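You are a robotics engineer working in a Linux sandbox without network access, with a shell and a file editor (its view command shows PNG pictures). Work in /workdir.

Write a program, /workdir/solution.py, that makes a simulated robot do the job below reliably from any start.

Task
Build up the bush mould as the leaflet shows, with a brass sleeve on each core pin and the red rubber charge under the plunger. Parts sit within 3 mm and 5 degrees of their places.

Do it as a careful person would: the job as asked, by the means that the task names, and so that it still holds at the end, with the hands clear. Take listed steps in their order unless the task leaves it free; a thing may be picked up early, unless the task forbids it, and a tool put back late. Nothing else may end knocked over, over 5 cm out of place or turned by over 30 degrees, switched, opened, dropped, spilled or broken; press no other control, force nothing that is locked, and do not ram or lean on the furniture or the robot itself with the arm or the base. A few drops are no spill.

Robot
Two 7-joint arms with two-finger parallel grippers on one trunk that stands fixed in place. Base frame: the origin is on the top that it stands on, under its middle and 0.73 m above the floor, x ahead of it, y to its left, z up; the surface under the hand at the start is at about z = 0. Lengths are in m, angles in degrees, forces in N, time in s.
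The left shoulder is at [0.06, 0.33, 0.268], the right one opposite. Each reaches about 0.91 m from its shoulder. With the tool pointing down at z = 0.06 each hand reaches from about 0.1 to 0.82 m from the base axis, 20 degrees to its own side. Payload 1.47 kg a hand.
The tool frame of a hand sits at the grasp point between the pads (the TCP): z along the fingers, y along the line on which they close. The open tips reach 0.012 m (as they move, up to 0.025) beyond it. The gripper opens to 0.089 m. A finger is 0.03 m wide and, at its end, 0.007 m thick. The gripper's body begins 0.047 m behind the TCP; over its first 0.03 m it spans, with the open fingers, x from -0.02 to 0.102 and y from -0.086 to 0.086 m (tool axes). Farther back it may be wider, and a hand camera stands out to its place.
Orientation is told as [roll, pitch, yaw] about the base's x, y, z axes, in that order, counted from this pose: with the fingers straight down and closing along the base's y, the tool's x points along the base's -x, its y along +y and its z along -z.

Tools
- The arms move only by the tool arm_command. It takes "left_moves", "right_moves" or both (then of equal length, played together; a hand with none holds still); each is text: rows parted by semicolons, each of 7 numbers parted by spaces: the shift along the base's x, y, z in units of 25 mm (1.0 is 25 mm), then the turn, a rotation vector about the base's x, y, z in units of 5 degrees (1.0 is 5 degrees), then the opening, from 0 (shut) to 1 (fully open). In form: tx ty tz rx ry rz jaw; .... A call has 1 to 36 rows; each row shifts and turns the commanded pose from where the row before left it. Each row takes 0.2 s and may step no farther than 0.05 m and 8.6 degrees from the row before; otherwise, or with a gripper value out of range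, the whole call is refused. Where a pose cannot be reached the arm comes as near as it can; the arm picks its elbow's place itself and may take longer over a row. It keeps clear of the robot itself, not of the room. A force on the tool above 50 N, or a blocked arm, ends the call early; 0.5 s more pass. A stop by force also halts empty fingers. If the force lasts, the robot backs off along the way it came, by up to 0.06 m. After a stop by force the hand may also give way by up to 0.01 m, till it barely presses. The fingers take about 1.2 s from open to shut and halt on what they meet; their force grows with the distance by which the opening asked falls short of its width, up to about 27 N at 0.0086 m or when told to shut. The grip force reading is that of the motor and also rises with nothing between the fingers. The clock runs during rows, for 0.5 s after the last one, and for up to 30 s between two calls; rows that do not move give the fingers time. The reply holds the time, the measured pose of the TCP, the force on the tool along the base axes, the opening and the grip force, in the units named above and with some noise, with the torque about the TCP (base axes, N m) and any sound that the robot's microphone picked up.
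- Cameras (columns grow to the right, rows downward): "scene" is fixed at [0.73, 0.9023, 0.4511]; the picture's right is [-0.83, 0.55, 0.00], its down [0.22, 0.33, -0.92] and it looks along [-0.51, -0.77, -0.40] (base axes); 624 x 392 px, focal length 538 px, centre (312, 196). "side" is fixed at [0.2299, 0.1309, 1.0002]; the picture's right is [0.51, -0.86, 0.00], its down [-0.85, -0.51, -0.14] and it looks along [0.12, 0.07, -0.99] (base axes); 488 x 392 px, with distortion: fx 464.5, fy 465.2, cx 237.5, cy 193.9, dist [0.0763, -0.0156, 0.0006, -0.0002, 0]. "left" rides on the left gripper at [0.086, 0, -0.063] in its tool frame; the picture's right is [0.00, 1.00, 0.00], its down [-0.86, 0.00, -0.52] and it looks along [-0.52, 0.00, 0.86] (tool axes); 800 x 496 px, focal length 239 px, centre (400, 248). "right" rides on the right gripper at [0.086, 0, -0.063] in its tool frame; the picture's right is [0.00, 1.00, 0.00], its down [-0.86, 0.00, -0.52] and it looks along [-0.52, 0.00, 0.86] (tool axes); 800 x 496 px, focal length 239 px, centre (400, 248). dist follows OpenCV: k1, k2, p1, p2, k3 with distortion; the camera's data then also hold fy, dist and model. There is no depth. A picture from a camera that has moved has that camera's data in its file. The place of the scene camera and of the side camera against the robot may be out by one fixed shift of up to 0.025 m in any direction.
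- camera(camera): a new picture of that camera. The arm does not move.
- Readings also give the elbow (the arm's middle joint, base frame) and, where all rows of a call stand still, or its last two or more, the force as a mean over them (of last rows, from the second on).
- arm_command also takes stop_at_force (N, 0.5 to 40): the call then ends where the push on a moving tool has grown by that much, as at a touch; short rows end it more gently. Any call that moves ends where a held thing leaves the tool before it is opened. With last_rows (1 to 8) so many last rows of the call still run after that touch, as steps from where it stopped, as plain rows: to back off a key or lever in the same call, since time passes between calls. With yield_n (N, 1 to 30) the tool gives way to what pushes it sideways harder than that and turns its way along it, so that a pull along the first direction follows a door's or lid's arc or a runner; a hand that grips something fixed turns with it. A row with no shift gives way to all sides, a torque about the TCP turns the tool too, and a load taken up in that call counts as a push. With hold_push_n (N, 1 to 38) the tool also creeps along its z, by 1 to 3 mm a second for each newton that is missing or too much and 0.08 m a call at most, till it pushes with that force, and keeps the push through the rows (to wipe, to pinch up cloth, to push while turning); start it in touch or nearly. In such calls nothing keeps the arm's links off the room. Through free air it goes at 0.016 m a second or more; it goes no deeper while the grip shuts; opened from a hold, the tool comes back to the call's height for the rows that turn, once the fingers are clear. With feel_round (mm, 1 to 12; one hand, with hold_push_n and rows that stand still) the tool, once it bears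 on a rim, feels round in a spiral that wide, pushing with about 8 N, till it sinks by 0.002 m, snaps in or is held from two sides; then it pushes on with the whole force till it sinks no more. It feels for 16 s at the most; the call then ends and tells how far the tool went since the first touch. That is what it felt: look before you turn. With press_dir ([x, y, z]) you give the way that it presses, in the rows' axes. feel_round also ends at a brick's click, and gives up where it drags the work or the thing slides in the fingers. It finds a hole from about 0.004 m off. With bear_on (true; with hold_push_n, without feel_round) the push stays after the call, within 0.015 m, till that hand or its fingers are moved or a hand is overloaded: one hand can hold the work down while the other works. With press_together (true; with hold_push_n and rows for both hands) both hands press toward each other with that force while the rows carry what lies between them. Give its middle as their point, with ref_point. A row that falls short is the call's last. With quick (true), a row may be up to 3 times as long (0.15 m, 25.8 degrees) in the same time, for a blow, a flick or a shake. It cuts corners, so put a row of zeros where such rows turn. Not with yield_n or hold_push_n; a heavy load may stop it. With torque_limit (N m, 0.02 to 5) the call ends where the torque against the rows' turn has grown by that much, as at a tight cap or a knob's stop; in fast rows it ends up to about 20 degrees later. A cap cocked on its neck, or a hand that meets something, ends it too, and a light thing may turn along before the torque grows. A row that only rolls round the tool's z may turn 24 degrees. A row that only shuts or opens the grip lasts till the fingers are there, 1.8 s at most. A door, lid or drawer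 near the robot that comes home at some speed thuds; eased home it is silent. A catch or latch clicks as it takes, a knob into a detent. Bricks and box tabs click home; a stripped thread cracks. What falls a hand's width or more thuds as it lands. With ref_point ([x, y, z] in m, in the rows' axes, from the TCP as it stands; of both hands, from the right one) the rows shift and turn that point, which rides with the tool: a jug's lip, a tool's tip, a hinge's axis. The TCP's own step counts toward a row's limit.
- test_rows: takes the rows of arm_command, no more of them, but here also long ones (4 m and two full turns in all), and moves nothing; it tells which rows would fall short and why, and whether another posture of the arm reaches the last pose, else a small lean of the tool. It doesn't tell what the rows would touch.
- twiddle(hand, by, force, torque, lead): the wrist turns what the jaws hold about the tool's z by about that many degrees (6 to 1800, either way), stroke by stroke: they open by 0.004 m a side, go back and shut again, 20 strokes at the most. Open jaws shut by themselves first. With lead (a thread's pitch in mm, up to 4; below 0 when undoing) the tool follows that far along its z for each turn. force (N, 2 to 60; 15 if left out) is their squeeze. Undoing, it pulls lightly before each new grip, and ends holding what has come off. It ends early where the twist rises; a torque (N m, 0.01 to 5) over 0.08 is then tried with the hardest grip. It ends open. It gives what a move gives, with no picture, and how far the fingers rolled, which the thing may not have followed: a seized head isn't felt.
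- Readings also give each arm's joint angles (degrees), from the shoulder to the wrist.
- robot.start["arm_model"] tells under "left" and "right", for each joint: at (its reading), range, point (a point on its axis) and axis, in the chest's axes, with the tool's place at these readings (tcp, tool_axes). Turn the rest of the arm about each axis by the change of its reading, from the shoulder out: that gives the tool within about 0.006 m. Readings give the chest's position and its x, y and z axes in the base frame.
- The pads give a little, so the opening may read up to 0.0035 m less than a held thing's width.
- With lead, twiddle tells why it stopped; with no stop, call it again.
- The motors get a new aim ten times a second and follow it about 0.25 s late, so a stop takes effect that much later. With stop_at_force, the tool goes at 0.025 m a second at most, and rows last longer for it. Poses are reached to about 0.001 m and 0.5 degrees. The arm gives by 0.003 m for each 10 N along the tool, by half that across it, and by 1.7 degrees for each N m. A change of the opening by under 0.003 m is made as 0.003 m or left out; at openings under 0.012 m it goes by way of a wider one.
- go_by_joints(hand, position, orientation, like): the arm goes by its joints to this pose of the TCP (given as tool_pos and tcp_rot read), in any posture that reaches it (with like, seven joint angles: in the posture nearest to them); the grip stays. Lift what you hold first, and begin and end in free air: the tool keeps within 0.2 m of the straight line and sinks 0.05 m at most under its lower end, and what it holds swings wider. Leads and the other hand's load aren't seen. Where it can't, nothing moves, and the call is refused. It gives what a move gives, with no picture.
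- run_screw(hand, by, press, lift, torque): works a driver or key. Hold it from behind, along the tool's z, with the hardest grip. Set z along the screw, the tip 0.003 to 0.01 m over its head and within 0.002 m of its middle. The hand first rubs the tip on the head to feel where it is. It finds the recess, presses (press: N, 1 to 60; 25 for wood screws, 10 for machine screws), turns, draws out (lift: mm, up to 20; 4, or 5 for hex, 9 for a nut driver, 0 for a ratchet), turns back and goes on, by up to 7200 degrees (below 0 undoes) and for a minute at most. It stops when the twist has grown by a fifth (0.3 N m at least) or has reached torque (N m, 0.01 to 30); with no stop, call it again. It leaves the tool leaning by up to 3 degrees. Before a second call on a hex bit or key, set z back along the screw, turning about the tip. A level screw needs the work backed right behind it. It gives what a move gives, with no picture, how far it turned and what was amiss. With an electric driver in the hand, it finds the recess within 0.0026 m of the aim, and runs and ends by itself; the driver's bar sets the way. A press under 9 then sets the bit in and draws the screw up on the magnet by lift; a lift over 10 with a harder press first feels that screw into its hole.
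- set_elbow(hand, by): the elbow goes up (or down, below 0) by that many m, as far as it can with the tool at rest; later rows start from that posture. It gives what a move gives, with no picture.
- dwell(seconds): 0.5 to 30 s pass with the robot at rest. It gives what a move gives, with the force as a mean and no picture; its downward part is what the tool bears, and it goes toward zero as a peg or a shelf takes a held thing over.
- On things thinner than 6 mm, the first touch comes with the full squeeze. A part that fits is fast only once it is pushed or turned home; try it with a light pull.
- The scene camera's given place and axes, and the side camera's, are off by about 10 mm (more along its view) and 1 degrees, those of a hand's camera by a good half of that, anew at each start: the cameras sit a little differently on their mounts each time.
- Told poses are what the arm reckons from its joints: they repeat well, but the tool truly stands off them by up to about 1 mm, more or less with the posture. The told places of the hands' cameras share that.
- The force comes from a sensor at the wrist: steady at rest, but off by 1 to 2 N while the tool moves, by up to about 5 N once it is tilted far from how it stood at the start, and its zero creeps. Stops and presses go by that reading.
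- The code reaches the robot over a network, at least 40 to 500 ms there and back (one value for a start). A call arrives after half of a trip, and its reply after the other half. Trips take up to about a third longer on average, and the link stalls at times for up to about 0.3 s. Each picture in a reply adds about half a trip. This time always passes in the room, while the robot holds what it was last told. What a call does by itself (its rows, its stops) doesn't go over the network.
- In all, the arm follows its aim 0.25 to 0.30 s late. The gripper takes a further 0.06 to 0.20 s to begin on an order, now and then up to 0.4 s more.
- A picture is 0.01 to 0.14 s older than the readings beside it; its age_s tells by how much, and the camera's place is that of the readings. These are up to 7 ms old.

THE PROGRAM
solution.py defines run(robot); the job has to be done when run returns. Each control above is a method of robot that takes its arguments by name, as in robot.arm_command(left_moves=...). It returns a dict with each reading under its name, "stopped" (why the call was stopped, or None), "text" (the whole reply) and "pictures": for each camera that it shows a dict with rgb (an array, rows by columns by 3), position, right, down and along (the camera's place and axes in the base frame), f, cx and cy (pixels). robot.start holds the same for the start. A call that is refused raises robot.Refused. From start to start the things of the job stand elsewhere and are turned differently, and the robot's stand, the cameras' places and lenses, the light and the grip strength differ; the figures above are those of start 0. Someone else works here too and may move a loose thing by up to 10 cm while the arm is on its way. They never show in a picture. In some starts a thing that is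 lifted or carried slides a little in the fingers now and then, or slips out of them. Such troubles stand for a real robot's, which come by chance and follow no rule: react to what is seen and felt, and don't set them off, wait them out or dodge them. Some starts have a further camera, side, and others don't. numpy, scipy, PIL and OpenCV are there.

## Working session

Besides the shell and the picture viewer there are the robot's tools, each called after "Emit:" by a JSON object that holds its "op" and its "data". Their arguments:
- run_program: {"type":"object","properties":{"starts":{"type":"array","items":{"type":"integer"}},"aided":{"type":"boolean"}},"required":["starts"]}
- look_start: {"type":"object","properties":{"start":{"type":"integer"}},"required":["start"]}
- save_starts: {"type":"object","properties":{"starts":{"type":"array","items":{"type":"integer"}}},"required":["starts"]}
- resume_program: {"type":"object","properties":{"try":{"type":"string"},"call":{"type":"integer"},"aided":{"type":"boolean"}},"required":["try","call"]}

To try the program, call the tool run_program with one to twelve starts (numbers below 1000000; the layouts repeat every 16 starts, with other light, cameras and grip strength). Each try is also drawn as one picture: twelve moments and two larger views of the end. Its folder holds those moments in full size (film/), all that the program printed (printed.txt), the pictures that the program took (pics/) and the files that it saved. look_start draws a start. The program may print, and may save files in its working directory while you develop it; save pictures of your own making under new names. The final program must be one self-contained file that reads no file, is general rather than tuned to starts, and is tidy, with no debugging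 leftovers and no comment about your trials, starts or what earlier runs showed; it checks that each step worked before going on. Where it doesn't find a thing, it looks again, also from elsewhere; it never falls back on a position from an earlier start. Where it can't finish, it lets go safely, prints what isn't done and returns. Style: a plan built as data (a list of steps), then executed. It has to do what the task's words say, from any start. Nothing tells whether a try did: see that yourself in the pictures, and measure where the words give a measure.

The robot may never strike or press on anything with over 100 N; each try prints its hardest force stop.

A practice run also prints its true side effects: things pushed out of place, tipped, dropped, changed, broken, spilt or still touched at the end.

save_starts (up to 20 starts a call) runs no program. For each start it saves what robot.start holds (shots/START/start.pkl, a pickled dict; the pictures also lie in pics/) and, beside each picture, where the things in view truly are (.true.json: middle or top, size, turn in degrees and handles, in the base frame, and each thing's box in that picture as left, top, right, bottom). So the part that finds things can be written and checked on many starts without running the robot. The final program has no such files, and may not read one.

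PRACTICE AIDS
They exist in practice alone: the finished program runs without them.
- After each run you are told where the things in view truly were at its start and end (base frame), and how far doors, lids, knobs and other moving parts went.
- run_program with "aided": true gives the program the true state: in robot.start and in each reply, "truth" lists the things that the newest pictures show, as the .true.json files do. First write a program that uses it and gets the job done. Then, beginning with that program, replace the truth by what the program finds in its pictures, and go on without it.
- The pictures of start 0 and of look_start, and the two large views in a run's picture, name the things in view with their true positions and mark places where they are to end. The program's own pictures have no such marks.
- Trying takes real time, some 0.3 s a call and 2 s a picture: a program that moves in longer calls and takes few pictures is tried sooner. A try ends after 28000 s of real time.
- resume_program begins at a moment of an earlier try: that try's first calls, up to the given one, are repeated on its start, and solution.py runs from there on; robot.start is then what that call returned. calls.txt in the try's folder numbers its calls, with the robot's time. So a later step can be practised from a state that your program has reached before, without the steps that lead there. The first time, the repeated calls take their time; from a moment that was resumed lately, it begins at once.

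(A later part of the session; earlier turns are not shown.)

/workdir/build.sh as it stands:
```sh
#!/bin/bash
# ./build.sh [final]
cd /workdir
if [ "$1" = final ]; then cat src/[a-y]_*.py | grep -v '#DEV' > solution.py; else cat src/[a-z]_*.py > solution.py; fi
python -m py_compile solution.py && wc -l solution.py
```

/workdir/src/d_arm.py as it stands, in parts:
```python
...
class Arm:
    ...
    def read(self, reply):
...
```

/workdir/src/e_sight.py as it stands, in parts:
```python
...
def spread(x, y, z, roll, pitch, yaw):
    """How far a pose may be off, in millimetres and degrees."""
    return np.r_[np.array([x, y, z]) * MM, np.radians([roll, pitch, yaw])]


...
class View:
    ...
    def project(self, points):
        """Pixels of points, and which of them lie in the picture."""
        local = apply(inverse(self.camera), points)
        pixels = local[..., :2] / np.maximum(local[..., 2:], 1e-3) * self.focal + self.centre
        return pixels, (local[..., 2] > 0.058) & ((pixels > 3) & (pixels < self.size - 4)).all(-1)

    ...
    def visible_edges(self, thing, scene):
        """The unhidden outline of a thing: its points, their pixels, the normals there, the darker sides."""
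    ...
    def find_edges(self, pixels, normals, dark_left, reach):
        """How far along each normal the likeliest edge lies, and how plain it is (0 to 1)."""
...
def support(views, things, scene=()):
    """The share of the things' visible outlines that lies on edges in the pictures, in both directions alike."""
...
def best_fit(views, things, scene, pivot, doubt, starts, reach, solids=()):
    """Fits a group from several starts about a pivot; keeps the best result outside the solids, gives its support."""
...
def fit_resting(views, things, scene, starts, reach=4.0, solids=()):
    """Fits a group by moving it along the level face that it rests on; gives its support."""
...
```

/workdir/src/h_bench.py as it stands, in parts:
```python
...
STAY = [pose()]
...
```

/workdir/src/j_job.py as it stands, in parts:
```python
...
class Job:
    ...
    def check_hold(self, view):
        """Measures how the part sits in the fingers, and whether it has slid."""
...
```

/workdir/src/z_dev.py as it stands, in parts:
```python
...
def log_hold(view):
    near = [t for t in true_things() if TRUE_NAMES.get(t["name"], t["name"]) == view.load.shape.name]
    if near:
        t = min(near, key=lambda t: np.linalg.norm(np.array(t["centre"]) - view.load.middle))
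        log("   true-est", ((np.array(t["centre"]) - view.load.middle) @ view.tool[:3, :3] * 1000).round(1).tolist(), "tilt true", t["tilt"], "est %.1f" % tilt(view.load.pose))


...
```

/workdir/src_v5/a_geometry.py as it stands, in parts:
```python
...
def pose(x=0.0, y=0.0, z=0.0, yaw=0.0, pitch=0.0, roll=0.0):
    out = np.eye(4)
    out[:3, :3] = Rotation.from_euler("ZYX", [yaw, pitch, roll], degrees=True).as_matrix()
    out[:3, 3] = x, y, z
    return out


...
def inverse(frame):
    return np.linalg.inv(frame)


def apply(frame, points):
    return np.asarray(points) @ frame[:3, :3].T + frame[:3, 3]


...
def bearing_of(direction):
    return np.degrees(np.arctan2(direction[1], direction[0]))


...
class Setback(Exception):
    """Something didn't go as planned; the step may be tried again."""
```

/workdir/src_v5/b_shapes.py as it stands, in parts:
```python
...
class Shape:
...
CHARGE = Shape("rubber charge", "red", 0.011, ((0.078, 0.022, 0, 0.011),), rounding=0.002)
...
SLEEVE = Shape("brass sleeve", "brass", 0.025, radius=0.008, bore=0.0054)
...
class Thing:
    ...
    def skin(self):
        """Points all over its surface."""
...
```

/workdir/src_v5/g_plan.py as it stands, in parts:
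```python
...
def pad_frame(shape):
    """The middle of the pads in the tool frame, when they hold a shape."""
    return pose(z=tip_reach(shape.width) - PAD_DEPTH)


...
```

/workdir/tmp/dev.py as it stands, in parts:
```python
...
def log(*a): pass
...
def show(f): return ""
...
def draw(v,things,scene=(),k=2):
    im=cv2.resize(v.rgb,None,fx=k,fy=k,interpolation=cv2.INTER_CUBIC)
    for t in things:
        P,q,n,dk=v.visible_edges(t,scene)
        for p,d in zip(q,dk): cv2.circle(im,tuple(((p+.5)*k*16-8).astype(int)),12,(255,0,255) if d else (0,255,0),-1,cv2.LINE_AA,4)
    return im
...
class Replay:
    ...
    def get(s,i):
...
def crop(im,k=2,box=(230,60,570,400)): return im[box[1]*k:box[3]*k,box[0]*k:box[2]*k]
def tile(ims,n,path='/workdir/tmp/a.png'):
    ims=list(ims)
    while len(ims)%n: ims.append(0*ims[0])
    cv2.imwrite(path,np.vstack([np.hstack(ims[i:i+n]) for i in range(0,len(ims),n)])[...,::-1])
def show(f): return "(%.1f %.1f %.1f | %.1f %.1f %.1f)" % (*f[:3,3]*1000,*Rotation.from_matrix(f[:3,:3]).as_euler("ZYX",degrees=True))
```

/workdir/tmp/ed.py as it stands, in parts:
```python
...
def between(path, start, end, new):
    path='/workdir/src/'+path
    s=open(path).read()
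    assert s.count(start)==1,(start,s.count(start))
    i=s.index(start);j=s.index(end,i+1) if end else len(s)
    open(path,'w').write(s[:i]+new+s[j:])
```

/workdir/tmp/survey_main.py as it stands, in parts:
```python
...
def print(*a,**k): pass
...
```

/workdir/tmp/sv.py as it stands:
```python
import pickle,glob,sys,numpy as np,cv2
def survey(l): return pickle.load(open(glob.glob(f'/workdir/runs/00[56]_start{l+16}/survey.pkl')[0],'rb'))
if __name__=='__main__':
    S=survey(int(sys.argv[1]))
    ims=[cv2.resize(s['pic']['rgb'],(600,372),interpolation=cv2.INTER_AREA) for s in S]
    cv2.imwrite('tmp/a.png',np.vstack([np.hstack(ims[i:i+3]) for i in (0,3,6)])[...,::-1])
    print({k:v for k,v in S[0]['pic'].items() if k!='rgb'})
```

```bash
cd /workdir && awk '/done: core pin 3/{f=1} f{print} /done: sleeve 1/{exit}' runs/014_start43/log.txt | grep -v "^    view" | cut -c1-190 | head -120
```

```text
==== done: core pin 3
grip left 0.91 (0.0 0.0 17.0 | 0.0 0.0 0.0) 0.016 0.03 0
    193.9 l (487.8 183.4 122.8 | 164.9 -0.1 -0.1) F[-0.2, -0.5, 0.0] T[0.08, -0.02, 0.01] w29.6 g0 j[8, 129, 5] 
seen brass sleeve 0.80 (487.9 184.0 0.0 | -0.0 0.0 0.0) moved 0.2
    197.6 l (487.9 183.7 62.0 | 165.0 0.0 0.4) F[0.0, -0.1, -0.3] T[0.02, -0.01, 0.01] w29.6 g0 j[7, 132, 5] 
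seen brass sleeve 0.79 (487.9 183.9 0.0 | -0.0 0.0 0.0) moved 0.1
    200.7 l (487.6 183.9 33.8 | 165.0 -0.1 0.0) F[-0.3, -0.3, 0.0] T[0.06, -0.04, 0.01] w29.6 g0 j[7, 132, 7] 
at pick (-0.3 0.1 0.5 | -0.0 -0.1 -0.0)
seen brass sleeve 0.83 (487.7 184.1 0.0 | -0.0 0.0 0.0) moved 0.3
    202.6 l (487.6 183.9 33.9 | 165.0 -0.1 0.0) F[-0.1, -0.2, 0.0] T[0.04, -0.02, 0.0] w14.8 g28 j[7, 132, 7] 
    205.4 l (488.0 183.6 131.7 | 165.0 0.1 0.0) F[-0.1, -0.4, -0.3] T[0.07, -0.02, 0.0] w14.8 g28 j[8, 129, 4] 
hold  px 2.6 (0.1, '(-0.0 0.1 -0.0 | -0.0 -0.0 -0.0)') (0.15, '(1.1 -0.2 0.6 | -0.0 -0.0 0.0)')
   true-est [3.0, -0.6, 10.1] tilt true 2 est 0.2
    207.9 l (349.5 234.9 131.3 | -151.1 -0.2 -0.2) F[-0.2, -0.3, -0.1] T[0.06, -0.03, 0.0] w14.8 g28 j[10, 157, 43] 
hold  px 0.2 (0.11, '(-0.0 0.2 -0.0 | -0.0 -0.0 -0.0)') (0.14, '(-0.3 0.2 0.1 | 0.0 -0.3 -0.0)')
   true-est [3.1, -0.0, 11.2] tilt true 2 est 0.3
seen base 0.73 (379.6 251.6 0.0 | 29.0 0.0 0.0) moved 0.3
    210.6 l (349.3 235.0 99.2 | -150.6 0.1 0.1) F[-0.2, -0.4, -0.2] T[0.07, -0.03, 0.0] w14.8 g28 j[10, 160, 44] 
hold  px 0.6 (0.13, '(-0.0 -0.2 -0.0 | 0.0 0.0 0.0)') (0.12, '(0.4 -0.1 -0.0 | 0.0 0.4 0.0)')
   true-est [2.8, 0.7, 11.0] tilt true 2 est 0.2
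seen base 0.72 (379.7 252.0 0.0 | 29.0 0.0 0.0) moved 0.5
    212.6 l (350.2 235.7 90.6 | -151.1 0.0 0.0) F[-0.4, -0.5, -0.4] T[0.06, -0.01, 0.0] w14.8 g28 j[10, 161, 43] 
    214.2 l (350.1 234.4 89.5 | -151.1 -0.3 -0.2) F[-0.2, 0.0, -0.4] T[0.01, -0.02, 0.0] w14.8 g27 j[10, 160, 43] 
    215.7 l (350.1 235.6 89.7 | -150.6 0.1 0.1) F[-0.1, -0.1, -0.2] T[0.02, -0.01, 0.0] w14.8 g28 j[10, 161, 44] 
at mouth (0.3 -0.2 0.2 | -0.4 0.2 -0.1)
    219.3 l (349.5 235.3 72.9 | -150.6 0.1 0.1) F[-0.4, -0.5, 0.3] T[0.05, -0.01, 0.0] w14.8 g28 j[11, 162, 44] stopped in row 15 (left hand): the force on the tool changed by as much as was
underside at 8 0.039
    220.6 l (349.5 235.3 72.8 | -150.7 -0.1 0.2) F[-0.4, -1.0, 0.3] T[0.0, -0.01, 0.0] w14.8 g28 j[10, 162, 43] stopped in row 4 (left hand): the force on the tool changed by as much as was 
underside at 8 0.0389
    234.2 l (349.5 235.9 71.2 | -150.6 -0.3 -0.4) F[-0.8, -1.6, 0.7] T[0.03, 0.01, 0.0] w14.8 g28 j[11, 161, 44] stopped in row 3 (left hand): it sank and bears again, or is held from two si
STOPPED stopped in row 3 (left hand): it sank and bears again, or is held from two sides; the commanded pose is now the measured one
underside at None 0.0373
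    235.8 l (349.7 235.7 71.0 | -150.6 -0.3 -0.5) F[-0.9, -0.7, 0.4] T[0.05, 0.06, 0.01] w14.8 g28 j[11, 161, 44] stopped in row 5 (left hand): the force on the tool changed by as much as wa
underside at 12 0.0371
    237.6 l (349.8 235.6 71.0 | -150.6 -0.3 -0.5) F[-1.3, -0.7, 0.4] T[0.04, 0.05, 0.0] w14.8 g28 j[11, 161, 44] stopped in row 6 (left hand): the force on the tool changed by as much as was
underside at 16 0.0371
SETBACK it doesn't go in
    240.0 l (349.8 236.7 132.1 | -150.6 -0.2 -0.5) F[0.0, -0.3, -0.7] T[0.05, 0.01, 0.0] w14.8 g28 j[10, 157, 43] 
    241.3 l (350.3 235.4 131.6 | -150.6 -0.1 0.2) F[-0.1, -0.2, -0.5] T[0.04, -0.02, 0.0] w14.8 g28 j[10, 158, 43] 
hold SLID px 13.9 (0.11, '(-0.0 0.1 -0.0 | -0.0 -0.0 -0.0)') (0.54, '(6.0 0.7 3.2 | 0.0 -1.5 -0.0)')
   true-est [-3.7, -0.4, 6.1] tilt true 3 est 1.7
seen base 0.75 (378.7 251.9 0.0 | 28.7 0.0 0.0) moved 1.6
    243.9 l (341.8 233.3 101.9 | -151.6 1.3 -0.1) F[-0.3, -0.4, -0.3] T[0.07, -0.05, 0.0] w14.8 g28 j[12, 162, 44] 
hold  px 0.4 (0.53, '(-0.1 0.0 -0.0 | 0.0 -0.0 0.0)') (0.57, '(-0.5 -0.2 0.5 | -0.0 -1.0 -0.0)')
   true-est [-3.6, -0.9, 6.4] tilt true 2 est 0.2
seen base 0.79 (378.8 252.0 0.0 | 28.7 0.0 0.0) moved 0.2
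    245.8 l (344.2 233.0 97.2 | -151.6 1.5 0.0) F[0.0, -0.1, 0.3] T[0.05, -0.01, -0.01] w14.8 g28 j[12, 162, 44] stopped in row 5 (left hand): the force on the tool changed by as much as was
SETBACK something is in the way
    247.8 l (344.2 233.0 135.2 | -151.6 1.5 0.0) F[0.0, -0.3, -0.4] T[0.06, 0.0, 0.0] w14.8 g28 j[11, 159, 44] 
    250.2 l (414.3 162.7 134.9 | 160.2 1.7 0.0) F[-0.2, 0.0, -0.7] T[0.01, -0.02, 0.0] w14.8 g28 j[8, 143, 4] 
hold  px 1.7 (0.42, '(-0.0 0.3 -0.0 | 0.0 -0.0 0.0)') (0.59, '(-0.3 -0.2 1.1 | -0.0 -4.6 0.0)')
   true-est [-3.9, -1.5, 6.3] tilt true 1 est 0.3
    251.6 l (413.2 163.0 134.8 | 159.7 1.2 0.1) F[-0.1, -0.2, -0.6] T[0.03, -0.01, 0.0] w14.8 g28 j[8, 143, 4] 
    253.1 l (414.0 163.2 109.1 | 159.7 1.2 0.1) F[-0.3, -0.5, 0.1] T[0.08, -0.07, 0.0] w0.0 g22 j[9, 144, 4] stopped in row 6 (left hand): the held thing left the tool; the commanded pose is
STOPPED stopped in row 6 (left hand): the held thing left the tool; the commanded pose is now the measured one
SETBACK something is in the way
    254.5 l (414.0 163.2 109.0 | 159.7 1.2 0.1) F[-0.3, -0.3, -0.1] T[0.05, -0.05, 0.0] w9.9 g0 j[9, 144, 4] 
    256.1 l (414.1 163.3 121.0 | 159.7 1.2 0.1) F[-0.1, -0.3, -0.3] T[0.04, -0.02, 0.0] w9.9 g0 j[8, 143, 4] 
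    257.7 l (375.7 114.5 180.7 | 154.7 0.1 0.0) F[0.1, -0.3, -0.3] T[0.06, 0.01, 0.0] w9.9 g0 j[13, 139, 6] 
    261.5 l (483.3 152.6 158.9 | 64.7 0.0 0.1) F[-0.2, -0.5, -0.3] T[0.08, -0.03, 0.0] w9.9 g0 j[3, 126, -92] 
    267.7 l (356.3 167.3 159.0 | -115.2 -0.1 -0.1) F[-0.1, -0.2, -0.4] T[0.05, -0.01, 0.01] w9.9 g0 j[19, 149, 87] 
seen base 0.86 (378.1 251.9 0.0 | 28.6 0.0 0.0) moved 0.8
seen pin block 0.77 (293.1 82.2 0.0 | -139.0 0.0 0.0) moved 0.3
in socket brass sleeve (-0.0 0.1 3.1 | -0.0 -0.0 -0.0) 0.15
in socket brass sleeve (-0.0 0.0 2.7 | 0.0 0.0 -0.0) 0.15
in socket brass sleeve (-0.1 0.0 2.3 | -0.0 -0.0 0.0) 0.18
seek brass sleeve [415, 162, 12]u 0.86*0.79 [414, 166, 8]l 0.39*0.56 [424, 72, 38]u 0.37*0.52
    283.1 l (372.1 116.7 179.9 | 154.8 0.0 -0.2) F[-0.2, -0.4, -0.1] T[0.06, -0.04, 0.01] w9.9 g0 j[11, 140, 7] 
    286.8 l (478.2 154.7 160.8 | 64.7 -0.1 0.4) F[-0.2, -0.2, 0.1] T[0.04, -0.03, 0.0] w9.9 g0 j[0, 126, -92] 
    293.0 l (352.2 170.0 160.9 | -115.3 0.1 0.1) F[-0.1, -0.5, -0.3] T[0.09, -0.02, 0.0] w9.9 g0 j[15, 150, 88] 
seen base 0.85 (378.2 251.8 0.0 | 28.5 0.0 0.0) moved 0.2
seen pin block 0.74 (292.9 82.0 0.0 | -138.8 0.0 0.0) moved 0.6
in socket brass sleeve (-0.0 -0.0 -3.0 | -0.0 -0.0 0.0) 0.15
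in socket brass sleeve (0.0 0.1 2.9 | 0.0 0.0 -0.0) 0.15
in socket brass sleeve (-0.1 0.0 2.8 | 0.0 -0.0 0.0) 0.16
close brass sleeve [415, 162, 13]u 0.85*0.80 [415, 162, 8]l 0.41*0.56 [408, 268, 41]uS 0.16*0.60
grip left 0.91 (0.0 0.0 17.0 | 0.0 0.0 0.0) 0.016 0.03 0
    299.8 l (415.9 162.8 122.5 | 150.0 -0.1 -0.2) F[0.1, -0.6, 0.1] T[0.09, 0.01, 0.01] w30.0 g0 j[4, 142, -5] 
seen brass sleeve 0.81 (415.4 162.6 0.0 | 0.0 0.0 0.0) moved 0.2
    303.5 l (415.5 162.5 62.9 | 150.0 -0.1 -0.2) F[-0.3, -0.4, -0.2] T[0.07, -0.04, 0.0] w30.0 g0 j[4, 144, -4] 
   doubt brass sleeve 0.06072703731877605 (419.8 161.2 0.0 | 0.0 0.0 0.0)
   search brass sleeve [441, 97, 12]u 0.73*0.76 [430, 82, 12]u 0.16*0.45 [388, 185, 12]u 0.25*0.24
seen brass sleeve 0.06072703731877605 (441.2 96.5 -0.0 | 0.0 0.0 -0.0) moved 70.9
SETBACK the brass sleeve isn't where it was
    306.6 l (415.7 162.8 123.8 | 150.1 -0.1 -0.2) F[-0.1, -0.4, -0.3] T[0.07, -0.03, 0.0] w30.0 g0 j[4, 142, -5] 
grip left 0.95 (0.0 0.0 17.0 | 0.0 0.0 0.0) 0.016 0.03 0
    310.3 l (441.2 95.8 122.7 | -150.3 0.0 0.1) F[0.1, -0.5, -0.3] T[0.09, 0.01, 0.0] w30.0 g0 j[8, 131, 62] 
seen brass sleeve 0.74 (440.8 96.5 -0.0 | 0.0 0.0 0.0) moved 0.4
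    314.0 l (441.1 97.0 62.8 | -149.9 0.0 0.0) F[0.1, -0.7, -0.1] T[0.11, 0.02, 0.0] w30.0 g0 j[8, 133, 64] 
seen brass sleeve 0.74 (440.8 96.2 -0.0 | 0.0 0.0 0.0) moved 0.4
    315.7 l (441.2 96.9 62.9 | -149.9 0.0 0.0) F[0.0, -0.6, -0.2] T[0.09, -0.01, 0.0] w30.0 g0 j[8, 133, 64] 
    317.3 l (440.1 95.7 62.6 | -149.9 0.0 0.0) F[-0.1, -0.5, 0.0] T[0.08, -0.03, 0.01] w30.0 g0 j[8, 133, 64] 
    318.9 l (441.6 95.9 62.9 | -149.9 0.0 0.0) F[0.0, -0.5, -0.1] T[0.08, -0.01, 0.01] w30.0 g0 j[8, 133, 64] 
    321.9 l (440.5 96.0 34.0 | -150.4 0.0 0.0) F[0.0, -0.5, 0.0] T[0.08, -0.01, 0.0] w30.0 g0 j[7, 134, 64] 
at pick (-0.4 0.0 0.3 | 0.4 0.0 0.0)
seen brass sleeve 0.78 (440.4 96.5 -0.0 | 0.0 0.0 0.0) moved 0.5
    323.8 l (440.4 96.1 33.9 | -150.4 0.0 0.0) F[0.1, -0.4, 0.1] T[0.07, 0.0, 0.01] w14.8 g28 j[7, 134, 64] 
    326.6 l (440.3 96.4 131.9 | -150.4 0.0 0.0) F[0.1, -0.3, -0.6] T[0.04, 0.02, 0.0] w14.8 g28 j[8, 130, 62] 
hold  px 1.7 (0.45, '(0.2 0.5 0.3 | 0.0 0.0 0.0)') (0.76, '(1.0 0.1 0.6 | 0.0 -0.2 0.0)')
   true-est [2.9, -0.3, 0.1] tilt true 0 est 0.2
    329.1 l (347.6 236.2 131.1 | -151.4 0.1 -0.2) F[0.0, -0.4, -0.5] T[0.06, -0.01, 0.0] w14.8 g28 j[-1, 158, 48] 
hold  px 1.6 (0.49, '(0.3 0.6 0.4 | 0.0 0.0 0.0)') (0.73, '(1.0 0.1 0.5 | 0.0 -0.5 -0.0)')
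   true-est [2.9, -0.7, -0.7] tilt true 0 est 0.1
seen base 0.80 (378.9 252.4 0.0 | 28.7 0.0 0.0) moved 1.2
    331.7 l (348.6 235.7 100.3 | -151.5 0.1 0.4) F[0.0, -0.3, -0.3] T[0.06, -0.01, 0.0] w14.8 g28 j[-2, 161, 47] 
hold  px 2.5 (0.36, '(0.1 0.7 0.1 | 0.0 -0.0 0.0)') (0.72, '(1.4 0.1 0.2 | 0.0 0.1 0.1)')
   true-est [2.5, -0.6, -0.2] tilt true 1 est 0.6
seen base 0.76 (378.9 252.2 0.0 | 28.7 0.0 0.0) moved 0.2
    333.8 l (347.9 236.4 89.7 | -151.0 0.3 -0.1) F[0.1, -0.7, -0.1] T[0.11, 0.01, 0.01] w14.8 g28 j[-1, 161, 48] 
    335.4 l (348.9 236.4 90.3 | -151.5 -0.6 -0.1) F[0.1, -0.5, -0.4] T[0.08, 0.01, 0.0] w14.8 g28 j[-2, 160, 46] 
    337.0 l (348.9 236.5 89.9 | -151.2 0.2 -0.1) F[0.1, -0.4, -0.5] T[0.07, 0.0, 0.0] w14.8 g28 j[-1, 161, 48] 
at mouth (0.3 0.0 0.1 | -0.1 0.2 0.1)
    338.8 l (349.4 236.1 87.5 | -151.2 0.2 0.0) F[-0.1, -0.4, 0.6] T[0.08, 0.0, 0.01] w14.8 g28 j[-1, 161, 48] stopped in row 6 (left hand): the force on the tool changed by as much as was a
underside at 8 0.0535
    340.2 l (349.6 236.1 87.5 | -151.2 0.3 0.2) F[0.1, -0.5, 0.6] T[0.1, 0.04, 0.0] w14.8 g28 j[-1, 161, 47] stopped in row 5 (left hand): the force on the tool changed by as much as was ask
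underside at 8 0.0535
    348.9 l (346.4 234.7 61.9 | -151.2 1.0 0.6) F[0.9, -0.5, 0.8] T[0.06, -0.01, 0.0] w14.8 g28 j[0, 164, 48] stopped in row 3 (left hand): it sank and bears again, or is held from two sides
STOPPED stopped in row 3 (left hand): it sank and bears again, or is held from two sides; the commanded pose is now the measured one
underside at None 0.0279
seen base 0.68 (378.8 252.2 0.0 | 28.7 0.0 0.0) moved 0.2
```

```bash
cd /workdir && awk '/done: core pin 3/{f=1} f{print} /done: sleeve 1/{exit}' runs/014_start43/log.txt | grep -E "^    view|^hold" | head -14 | cut -c1-60; cat > tmp/t52.py <<'EOF'
import sys; sys.path.insert(0,'/workdir/tmp')
from dev import *
R=Replay('014_start43')
i0=int(sys.argv[1])
ims=[]
for i in (i0,i0+1,i0+2):
    v,sc,held=R.get(i)
    ims.append(crop(draw(v,[held],k=3),3,(320,150,480,330)))
    base=held.pose.copy()
    pivot=v.tool@pad_frame(SLEEVE)
    out=[]
    for z in (0,0.004,0.008,0.010,0.012):
        held.pose=base.copy()
        s=best_fit([v],[held],(),pivot,spread(3,1,3,.7,4,.7),[pose(z=z)],4.0)
        out.append((z,round(s,2),show(inverse(pivot)@held.pose@inverse(base)@pivot)))
    print(i,out)
tile(ims,3)
EOF
python tmp/t52.py $(awk '/done: core pin 3/{f=1} f{print}' runs/014_start43/log.txt | grep -E "^    view" | sed -n 4p | awk '{print $2}')
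```

```text
    view 38
    view 39
    view 40
    view 41
hold  px 2.6 (0.1, '(-0.0 0.1 -0.0 | -0.0 -0.0 -0.0)') (0.15
    view 42
hold  px 0.2 (0.11, '(-0.0 0.2 -0.0 | -0.0 -0.0 -0.0)') (0.1
    view 43
hold  px 0.6 (0.13, '(-0.0 -0.2 -0.0 | 0.0 0.0 0.0)') (0.12,
    view 44
hold SLID px 13.9 (0.11, '(-0.0 0.1 -0.0 | -0.0 -0.0 -0.0)')
    view 45
hold  px 0.4 (0.53, '(-0.1 0.0 -0.0 | 0.0 -0.0 0.0)') (0.57,
    view 46
41 [(0, 0.15, '(1.1 -0.2 0.6 | -0.0 -0.0 0.0)'), (0.004, 0.18, '(-0.6 -0.0 2.9 | -0.0 0.6 0.0)'), (0.008, 0.74, '(1.7 0.5 10.6 | 0.0 -1.1 -0.1)'), (0.01, 0.73, '(1.3 0.4 11.0 | 0.0 -0.8 -0.1)'), (0.012, 0.73, '(0.7 0.4 11.6 | -0.0 -0.4 -0.0)')]
42 [(0, 0.11, '(-0.3 0.1 0.1 | -0.0 -0.4 -0.0)'), (0.004, 0.21, '(-0.3 0.1 3.1 | 0.0 1.2 -0.0)'), (0.008, 0.78, '(1.7 0.3 11.0 | 0.0 -0.5 -0.1)'), (0.01, 0.79, '(1.2 0.3 11.5 | 0.0 -0.1 -0.1)'), (0.012, 0.79, '(0.7 0.2 12.1 | 0.0 0.2 -0.1)')]
43 [(0, 0.2, '(1.4 -0.1 1.3 | 0.0 0.1 0.0)'), (0.004, 0.2, '(-0.3 -0.3 3.0 | 0.0 0.7 0.0)'), (0.008, 0.79, '(2.2 0.2 10.6 | 0.0 -1.0 -0.1)'), (0.01, 0.79, '(1.5 0.1 11.2 | 0.0 -1.2 -0.1)'), (0.012, 0.78, '(0.7 -0.0 11.9 | 0.0 -1.1 -0.1)')]
```

```bash
cd /workdir && cat > tmp/e61.py <<'EOF'
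import sys
sys.path.insert(0,'/workdir/tmp'); from ed import *
between('j_job.py','SLIDES = [','\n\nclass Job','''SLIDES = ([pose(z=z) for z in (-0.004, 0.004, 0.008, 0.012)] + [pose(x=x) for x in (-0.005, 0.005)]
          + [pose(pitch=pitch) for pitch in (-10, 10)])
''')
EOF
python tmp/e61.py; grep -c SLID runs/014_*/log.txt; cat > tmp/t53.py <<'EOF'
# re-run the hold check offline on all held views; list where a z start wins, with the truth
import sys,re; sys.path.insert(0,'/workdir/tmp')
from dev import *
FIRM = spread(0.4, 1, 0.4, 0.5, 0.5, 0.7)
LOOSE = spread(3, 1, 3, 0.7, 4, 0.7)
SLIDES = ([pose(z=z) for z in (-0.004, 0.004, 0.008, 0.012)] + [pose(x=x) for x in (-0.005, 0.005)] + [pose(pitch=pitch) for pitch in (-10, 10)])
TN={"mould base": "base", "mould plunger": "plunger"}
for run in sys.argv[1:]:
    R=Replay(run)
    L=open(R.dir+'/log.txt').read().splitlines()
    idx=[int(L[k-1].split()[1]) for k,l in enumerate(L) if l.startswith('hold') and L[k-1].startswith('    view')]
    for i in idx:
        v,sc,held=R.get(i);m=R.meta[i]
        pivot=v.tool@pad_frame(held.shape);fits=[]
        for doubt, starts in ((FIRM, [pose()]), (LOOSE, [pose()]), (LOOSE, SLIDES)):
            held.pose = v.tool @ m['firm']
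            fits.append((best_fit([v], [held], (), pivot, doubt, starts, 4.0), held.pose))
        if fits[2][0]>fits[1][0]+0.1 or max(f[0] for f in fits)<0.4:
            near=[t for t in m['truth'] if TN.get(t['name'],t['name'])==held.shape.name]
            held.pose=v.tool@m['firm']
            t=min(near,key=lambda t:np.linalg.norm(np.array(t['centre'])-held.middle)) if near else None
            print(run,i,held.shape.name,[round(f[0],2) for f in fits],show(inverse(pivot)@fits[2][1]@inverse(v.tool@m['firm'])@pivot),'true',t and ((np.array(t['centre'])-held.middle)@v.tool[:3,:3]*1000).round(1))
EOF
(python tmp/t53.py 014_start33 014_start35 014_start37 014_start39 014_start40 014_start41 > tmp/t53a.txt 2>&1 &  python tmp/t53.py 014_start42 014_start43 014_start44 014_start46 014_start47 > tmp/t53b.txt 2>&1; wait); cat tmp/t53a.txt tmp/t53b.txt | cut -c1-150 | head -70
```

```text
runs/014_start32/log.txt:0
runs/014_start33/log.txt:0
runs/014_start35/log.txt:0
runs/014_start37/log.txt:0
runs/014_start39/log.txt:3
runs/014_start40/log.txt:2
runs/014_start41/log.txt:0
runs/014_start42/log.txt:1
runs/014_start43/log.txt:1
runs/014_start44/log.txt:0
runs/014_start46/log.txt:1
runs/014_start47/log.txt:0
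014_start40 116 plunger [0.39, 0.69, 0.85] (-0.0 0.1 3.5 | -0.1 -0.0 0.0) true [0.  0.5 2.9]
014_start41 106 plunger [0.67, 0.67, 0.84] (1.0 -0.2 0.6 | -0.0 -0.1 0.1) true [ 2.8  0.8 -0.3]
014_start41 108 plunger [0.64, 0.66, 0.81] (0.5 -0.1 1.6 | 0.3 -0.9 -0.0) true [2.9 0.6 0.2]
014_start42 105 plunger [0.34, 0.65, 0.81] (2.3 0.6 0.5 | -0.1 -0.0 -0.0) true [ 3.7 -0.6  0.2]
014_start42 106 plunger [0.32, 0.66, 0.83] (2.3 0.6 0.6 | -0.1 -0.1 -0.0) true [ 3.4 -0.5  0.5]
014_start42 107 plunger [0.34, 0.69, 0.81] (2.3 0.7 0.6 | -0.1 -0.1 0.0) true [4.  0.3 0.7]
014_start42 108 plunger [0.34, 0.67, 0.8] (2.4 0.6 0.6 | -0.1 -0.2 0.0) true [4.  0.1 0.4]
014_start43 41 brass sleeve [0.1, 0.15, 0.74] (1.7 0.5 10.6 | 0.0 -1.1 -0.1) true [ 3.  -0.5 10.1]
014_start43 42 brass sleeve [0.11, 0.14, 0.8] (0.6 0.4 12.1 | 0.0 0.3 -0.1) true [ 3.1  0.2 11.2]
014_start43 43 brass sleeve [0.13, 0.12, 0.79] (2.2 0.3 10.6 | 0.0 -1.0 -0.2) true [ 2.8  0.5 11. ]
014_start43 44 brass sleeve [0.11, 0.17, 0.74] (1.1 0.2 9.7 | -0.0 -2.6 0.0) true [2.3 0.3 9.3]
014_start43 45 brass sleeve [0.53, 0.57, 0.73] (-3.0 -0.4 4.6 | -0.0 -2.8 0.1) true [-3.7 -0.9  6.4]
014_start43 136 plunger [0.68, 0.68, 0.8] (0.9 0.1 0.3 | -0.0 -0.4 -0.1) true [ 1.5 -0.   0.1]
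014_start43 137 plunger [0.68, 0.69, 0.79] (0.9 0.1 0.3 | -0.1 -0.3 -0.0) true [2.1 0.4 0.3]
014_start43 138 plunger [0.66, 0.66, 0.76] (0.8 -0.1 0.5 | -0.0 -0.4 0.0) true [ 1.6 -0.2  0.3]
014_start46 94 cavity plate [0.67, 0.7, 0.88] (-1.0 -0.0 -0.8 | 0.0 0.1 0.1) true [-1.  -1.2 -0.6]
014_start46 107 rubber charge [0.56, 0.81, 0.91] (-4.5 0.2 4.2 | -0.2 -1.3 -0.1) true [-0.4  0.6 -0.4]
014_start46 109 rubber charge [0.39, 0.78, 0.88] (-3.6 0.2 3.1 | -0.1 -1.0 -0.1) true [-1.   0.5 -1.1]
014_start47 110 plunger [0.54, 0.62, 0.76] (1.3 -0.1 0.6 | 0.1 -0.3 -0.0) true [3.2 0.5 0.9]
014_start47 111 plunger [0.53, 0.59, 0.72] (1.3 -0.1 0.5 | 0.2 -0.4 -0.0) true [2.6 0.6 0.8]
014_start47 112 plunger [0.49, 0.62, 0.77] (1.4 -0.2 0.5 | 0.0 -0.3 -0.1) true [2.7 1.1 0.4]
014_start47 113 plunger [0.51, 0.56, 0.74] (1.3 -0.1 0.7 | 0.2 -0.6 -0.1) true [2.6 0.8 0.5]
```

```bash
cd /workdir && cat > tmp/t54.py <<'EOF'
import sys,re; sys.path.insert(0,'/workdir/tmp')
from dev import *
LOOSE = spread(3, 1, 3, 0.7, 4, 0.7)
R=Replay('014_start46');ims=[]
for i in (107,109):
    v,sc,held=R.get(i);m=R.meta[i]
    pivot=v.tool@pad_frame(held.shape)
    held.pose=v.tool@m['firm']
    ims.append(crop(draw(v,[held],k=3),3,(320,110,480,350)))
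    s=best_fit([v],[held],(),pivot,LOOSE,[pose(z=0.004),pose(x=-0.005)],4.0)
    ims.append(crop(draw(v,[held],k=3),3,(320,110,480,350)))
    print(s,[ (t['name'],t.get('size')) for t in m['truth'] if 'charge' in t['name']])
tile(ims,4)
EOF
python tmp/t54.py; grep -B3 -A3 "hold SLID" runs/014_start46/log.txt | cut -c1-170; grep "^grip" runs/014_start46/log.txt | tail -2
```

```text
0.9080086513144869 [('rubber charge', [0.078, 0.022, 0.011])]
0.8813706275178476 [('rubber charge', [0.078, 0.022, 0.011])]
    108.1 l (262.9 96.0 55.6 | 138.5 0.3 -0.2) F[0.3, 0.3, 0.5] T[-0.04, 0.05, 0.01] w9.9 g28 j[21, 161, 2] 
    111.0 l (263.3 96.5 150.1 | 138.4 0.1 0.0) F[0.2, 0.4, -0.1] T[-0.05, 0.03, 0.0] w9.9 g28 j[18, 155, -1] 
    view 17
hold SLID px 4.8 (0.34, '(0.0 -0.1 0.0 | 0.0 0.0 -0.0)') (0.85, '(1.0 -0.1 2.5 | 0.0 0.0 -0.0)')
   true-est [-1.4, 0.2, 1.3] tilt true 0 est 0.2
    113.5 l (344.0 189.9 151.8 | 147.3 0.4 0.1) F[0.3, 0.2, 0.1] T[-0.02, 0.05, 0.01] w9.9 g28 j[6, 154, -9] 
    view 18
grip left 6.85 (-24.0 0.0 19.1 | 0.0 -28.0 0.0) 0.022 0.036 0
grip left 0.05070156013677317 (0.0 0.0 22.0 | 0.0 0.0 0.0) 0.042 0.056 0
```

View /workdir/tmp/a.png

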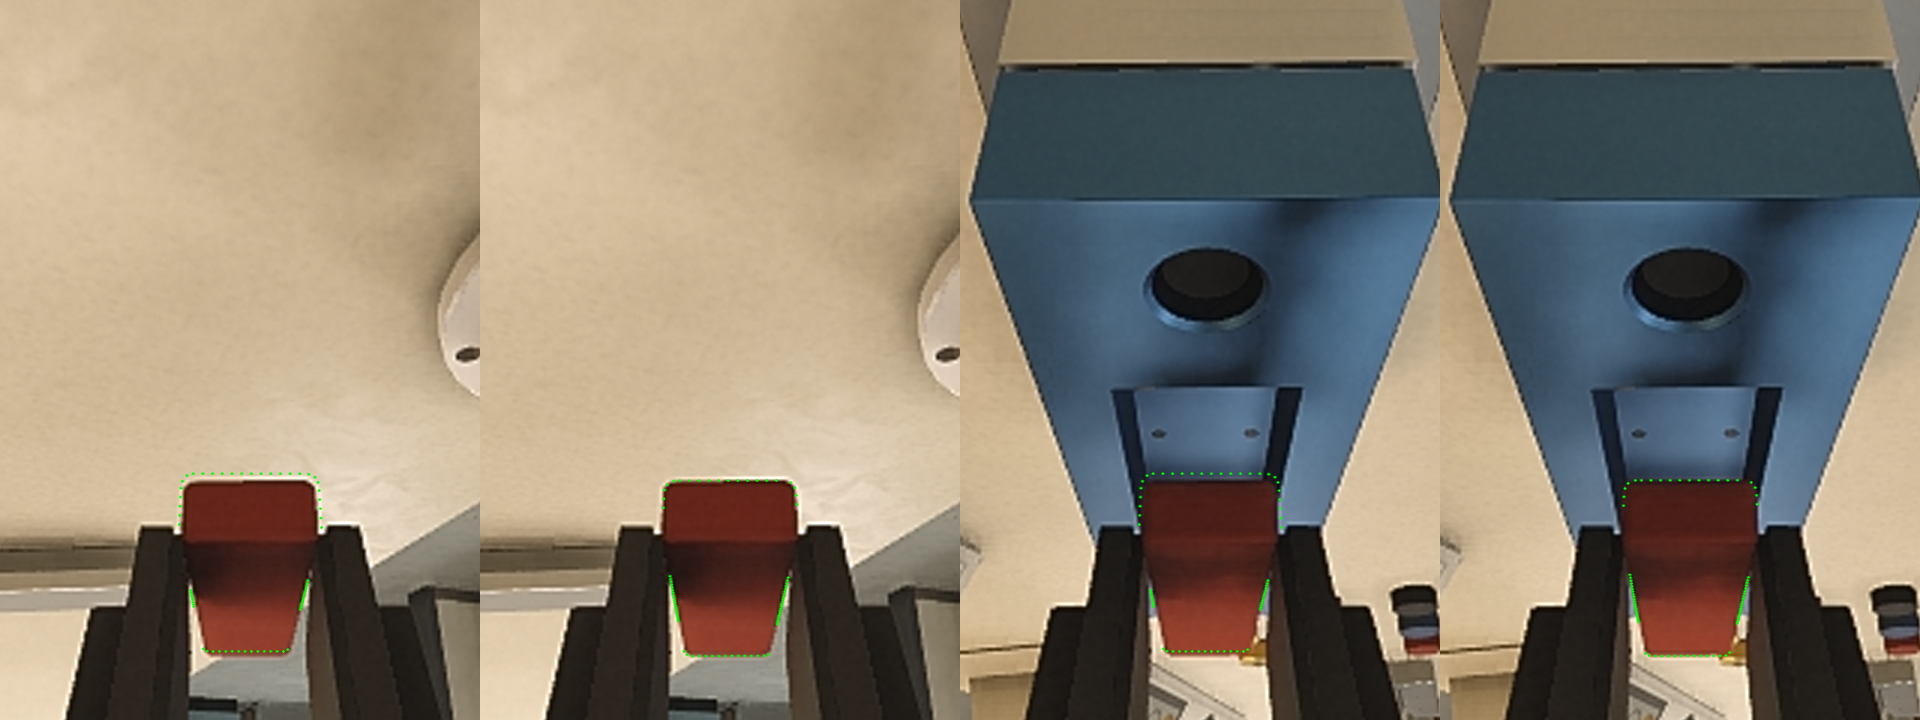

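```bash
cd /workdir && cat > tmp/t55.py <<'EOF'
import sys,re; sys.path.insert(0,'/workdir/tmp')
from dev import *
data=[]
for run in ('014_start33','014_start35','014_start37','014_start40','014_start42','014_start43','014_start44','014_start46','014_start47'):
    R=Replay(run);L=open(R.dir+'/log.txt').read().splitlines()
    idx=[int(L[k-1].split()[1]) for k,l in enumerate(L) if l.startswith('seen rubber') and L[k-1].startswith('    view')][-2:]
    for i in idx:
        v,sc,held=R.get(i);data.append((v,next(t for t in sc if t.shape is CHARGE).pose))
def score(l,w,h,r):
    sh=Shape("c","red",h,((l,w,0,h),),rounding=r);out=[]
    for v,p in data:
        t=Thing(sh,p);fit_resting([v],[t],(),[pose()],3.0)
        _,px,n,d=v.visible_edges(t,())
        miss,plain=v.find_edges(px,n,d,1.5)
        out.append((support([v],[t]),np.sqrt(np.average(miss**2,weights=plain))))
    return np.mean(out,0).round(3)
for a in [(78,22,11,2),(78,21.5,11,2),(78,21,11,2),(77.5,21.5,11,2),(77,21.5,11,2),(78,22,11,3),(78,22,11,2.5),(78,22,11,1.5),(78,21.5,10.5,2),(78,22,10.5,2),(77.5,21.5,10.5,2),(78,21.5,11,1.5)]:
    print(a,score(*np.array(a)/1000))
EOF
python tmp/t55.py
```

```text
(78, 22, 11, 2) [0.886 0.333]
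(78, 21.5, 11, 2) [0.806 0.624]
(78, 21, 11, 2) [0.768 0.961]
(77.5, 21.5, 11, 2) [0.753 0.678]
(77, 21.5, 11, 2) [0.694 0.763]
(78, 22, 11, 3) [0.694 0.718]
(78, 22, 11, 2.5) [0.799 0.494]
(78, 22, 11, 1.5) [0.883 0.358]
(78, 21.5, 10.5, 2) [0.681 0.822]
(78, 22, 10.5, 2) [0.783 0.526]
(77.5, 21.5, 10.5, 2) [0.629 0.907]
(78, 21.5, 11, 1.5) [0.849 0.517]
```

```bash
cd /workdir && for d in runs/00[5-9]* runs/01[0-6]*; do [ -f $d/log.txt ] && awk -v d=${d#runs/} '/^grip/{g=$0} /done:/{s=$0} /^hold SLID/{h=$0; getline; print d, "|", substr(s,12), "|", substr(g,6,45), "|", substr(h,11,140), "|", $0}' $d/log.txt; done | sed "s/'//g; s/true-est//; s/  */ /g" | cut -c1-260 | head -40
```

```text
010_start9 | | left 0.009185798309592236 (0.0 0.0 69.3 | 0.0 | px 4.7 (0.32, (0.0 0.1 -0.0 | -0.0 0.0 -0.0)) (0.76, (2.4 0.4 1.4 | -0.0 -0.9 0.1)) | [5.3, 0.1, -2.4] tilt true 0 est 1.1
011_start2 | | left 0.60 (-2.1 0.0 35.9 | 0.0 -7.0 0.0) 180 | px 3.7 (0.37, (-0.1 0.8 -0.1 | -0.0 -0.0 0.0)) (0.65, (-0.3 1.7 -1.8 | 0.0 -1.2 -0.1)) | [0.6, -0.4, 0.6] tilt true 0 est 0.9
012_start2 | sleeve 2 | right 2.02 (-7.6 0.0 19.0 | 0.0 -60.0 0.0) 0. | px 4.3 (0.11, (-0.0 -0.0 -0.0 | -0.0 -0.0 0.0)) (0.72, (-2.0 0.1 -1.1 | 0.0 -0.6 -0.0)) | [0.1, 0.9, 1.0] tilt true 90 est 89.6
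013_start13 | sleeve 2 | left 3.78 (-1.2 14.0 12.5 | -90.0 0.0 90.0) 0 | px 5.6 (0.0, (-0.2 0.0 -0.3 | 0.0 -0.1 -0.0)) (0.73, (-5.3 0.1 0.2 | -0.1 0.1 0.1)) | [-0.9, 1.0, 0.3] tilt true 90 est 90.3
013_start13 | sleeve 2 | left 0.88 (0.0 0.0 17.0 | 0.0 0.0 0.0) 0.016 | px 9.5 (0.23, (0.0 0.0 0.0 | -0.0 0.0 -0.0)) (0.62, (4.7 0.2 2.2 | 0.0 -3.1 -0.1)) | [-5.4, 0.2, 5.8] tilt true 1 est 3.0
013_start2 | sleeve 2 | left 0.78 (-1.2 0.0 19.5 | 0.0 -90.0 0.0) 0.0 | px 3.5 (0.32, (0.0 0.3 0.0 | 0.1 -0.0 -0.0)) (0.7, (-2.1 1.2 0.5 | 0.1 0.1 -0.0)) | [1.1, -0.3, 0.1] tilt true 90 est 90.4
013_start2 | sleeve 2 | left 2.5039345961942527e-05 (-1.2 0.0 12.5 | | px 3.7 (0.28, (-0.1 0.0 -0.1 | -0.0 0.0 0.0)) (0.65, (-1.8 1.3 0.1 | 0.0 0.7 -0.0)) | [0.8, -0.7, 0.5] tilt true 90 est 91.1
013_start2 | guide pin 2 | left 0.53 (0.0 0.0 18.8 | 0.0 -7.0 0.0) 0.054 | px 5.5 (0.31, (-0.7 0.3 0.3 | -0.5 0.2 -0.0)) (0.62, (-0.3 0.8 3.6 | -0.3 -2.0 0.0)) | [-0.3, 0.3, 1.6] tilt true 2 est 1.4
013_start2 | rubber charge | left 0.26 (0.0 0.0 23.8 | 0.0 -7.0 0.0) 0.042 | px 3.8 (0.3, (0.1 -0.1 0.0 | -0.1 -0.0 0.0)) (0.61, (1.7 0.2 0.5 | -0.4 1.1 0.0)) | [-1.1, 0.7, 2.0] tilt true 1 est 1.3
013_start2 | rubber charge | left 0.26 (0.0 0.0 23.8 | 0.0 -7.0 0.0) 0.042 | px 3.7 (0.57, (-0.0 -0.2 -0.0 | -0.0 0.0 0.0)) (0.76, (-2.0 1.2 3.0 | 0.2 -2.0 0.0)) | [0.8, -0.1, 0.0] tilt true 1 est 1.2
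014_start39 | cavity plate | right 2.10 (0.0 0.0 19.4 | 0.0 14.0 0.0) 0.05 | px 3.1 (0.42, (-0.0 0.3 0.2 | 0.1 -0.1 0.0)) (0.81, (1.5 0.3 0.7 | 0.2 -0.3 0.0)) | [-0.3, 0.6, -0.2] tilt true 0 est 0.5
014_start39 | transfer pot | right 1.52 (0.0 0.0 16.4 | 0.0 14.0 0.0) 0.02 | px 3.2 (0.48, (-0.1 -0.1 -0.1 | 0.2 -0.0 -0.0)) (0.88, (0.4 0.2 2.4 | 0.3 -1.7 -0.1)) | [1.1, 0.1, -1.4] tilt true 0 est 2.3
014_start39 | rubber charge | right 0.85 (0.0 0.0 25.4 | 0.0 14.0 0.0) 0.04 | px 3.1 (0.6, (-0.0 0.3 0.1 | 0.1 0.0 -0.0)) (0.87, (0.4 0.1 2.0 | 0.0 -0.1 0.0)) | [2.8, 0.3, -1.7] tilt true 0 est 0.4
014_start40 | core pin 1 | left 0.40 (0.0 0.0 36.8 | 0.0 -7.0 0.0) 0.01 | px 3.6 (0.33, (0.0 -0.1 0.0 | -0.0 0.0 0.0)) (0.75, (1.6 0.1 0.7 | -0.0 1.3 0.0)) | [0.2, 0.9, 0.0] tilt true 0 est 1.3
014_start40 | rubber charge | left 0.03921293292077824 (0.0 0.0 22.0 | 0.0 | px 4.0 (0.39, (0.3 -0.5 0.2 | 0.0 -0.2 0.0)) (0.69, (-0.7 0.2 3.5 | -0.1 0.4 -0.0)) | [0.6, 0.3, -0.6] tilt true 0 est 0.5
014_start42 | sleeve 2 | left 0.93 (0.0 0.0 17.0 | 0.0 0.0 0.0) 0.016 | px 3.3 (0.3, (0.1 -0.2 0.1 | 0.0 0.0 0.0)) (0.68, (0.1 0.5 1.7 | -0.0 1.2 0.0)) | [2.4, -0.5, -1.7] tilt true 0 est 1.2
014_start43 | core pin 3 | left 0.91 (0.0 0.0 17.0 | 0.0 0.0 0.0) 0.016 | px 13.9 (0.11, (-0.0 0.1 -0.0 | -0.0 -0.0 -0.0)) (0.54, (6.0 0.7 3.2 | 0.0 -1.5 -0.0)) | [-3.7, -0.4, 6.1] tilt true 3 est 1.7
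014_start46 | | left 0.0011654718036999468 (0.0 0.0 35.0 | 0. | px 4.8 (0.34, (0.0 -0.1 0.0 | 0.0 0.0 -0.0)) (0.85, (1.0 -0.1 2.5 | 0.0 0.0 -0.0)) | [-1.4, 0.2, 1.3] tilt true 0 est 0.2
016_start39 | | left 3.56 (-2.5 0.0 22.1 | 0.0 28.0 0.0) 0.05 | px 3.0 (0.56, (0.1 -0.8 0.4 | 0.2 0.3 -0.1)) (0.81, (1.6 -0.8 1.0 | 0.1 -0.2 -0.1)) | [1.1, -0.2, 0.3] tilt true 0 est 0.4
```

```bash
cd /workdir && cat > tmp/e62.py <<'EOF'
import sys
sys.path.insert(0,'/workdir/tmp'); from ed import *
between('j_job.py','# How far a part may sit','\n\nclass Job','''# How a part may sit in the fingers, the likeliest first: its spread, and the shifts that it is looked for at
HOLDS = ((spread(0.4, 1, 0.4, 0.5, 0.5, 0.7), STAY),
         (spread(0.5, 1, 4, 0.7, 2, 0.7), [pose(z=z) for z in (0, 0.004, -0.004, -0.008, -0.012)]),
         (spread(3, 1, 3, 0.7, 4, 0.7), [pose(x) for x in (0, 0.005, -0.005)] + [pose(pitch=10), pose(pitch=-10)]))
''')
between('j_job.py','    def check_hold(self','    # ---- setting a part to rights','''    def check_hold(self, view):
        """Measures how the part sits in the fingers, and whether it has slid."""
        arm = self.hands.arm
        if not arm.grips:
            raise Setback("the part isn't in the fingers")
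        thing, points = arm.held, Thing(arm.held.shape, pose()).skin()
        pivot = pose(*(view.tool @ pad_frame(thing.shape))[:3, 3], bearing_of(view.tool[:, 1]) - 90)
        fits = []
        for doubt, starts in HOLDS:
            thing.pose = view.tool @ arm.firm_hold
            fits.append((best_fit([view], [thing], (), pivot, doubt, starts, 4.0), thing.pose))
        log("hold", *[(round(s, 2), show(inverse(pivot) @ f @ inverse(view.tool @ arm.firm_hold) @ pivot)) for s, f in fits])  #DEV
        best = max(range(len(fits)), key=lambda rank: fits[rank][0] - 0.2 * rank)
        (before, seen), (after, _) = (view.project(apply(fits[rank][1], points)) for rank in (0, best))
        arm.hold = inverse(view.tool) @ fits[0][1]
        if np.linalg.norm(after - before, axis=1)[seen].mean() > 3:
            log("SLID", best, np.linalg.norm(after - before, axis=1)[seen].mean())  #DEV
            arm.hold = arm.firm_hold = inverse(view.tool) @ fits[best][1]
        view.load = arm.load
        log_hold(view)  #DEV

''')
EOF
python tmp/e62.py && ./build.sh
```

```text
1943 solution.py
```

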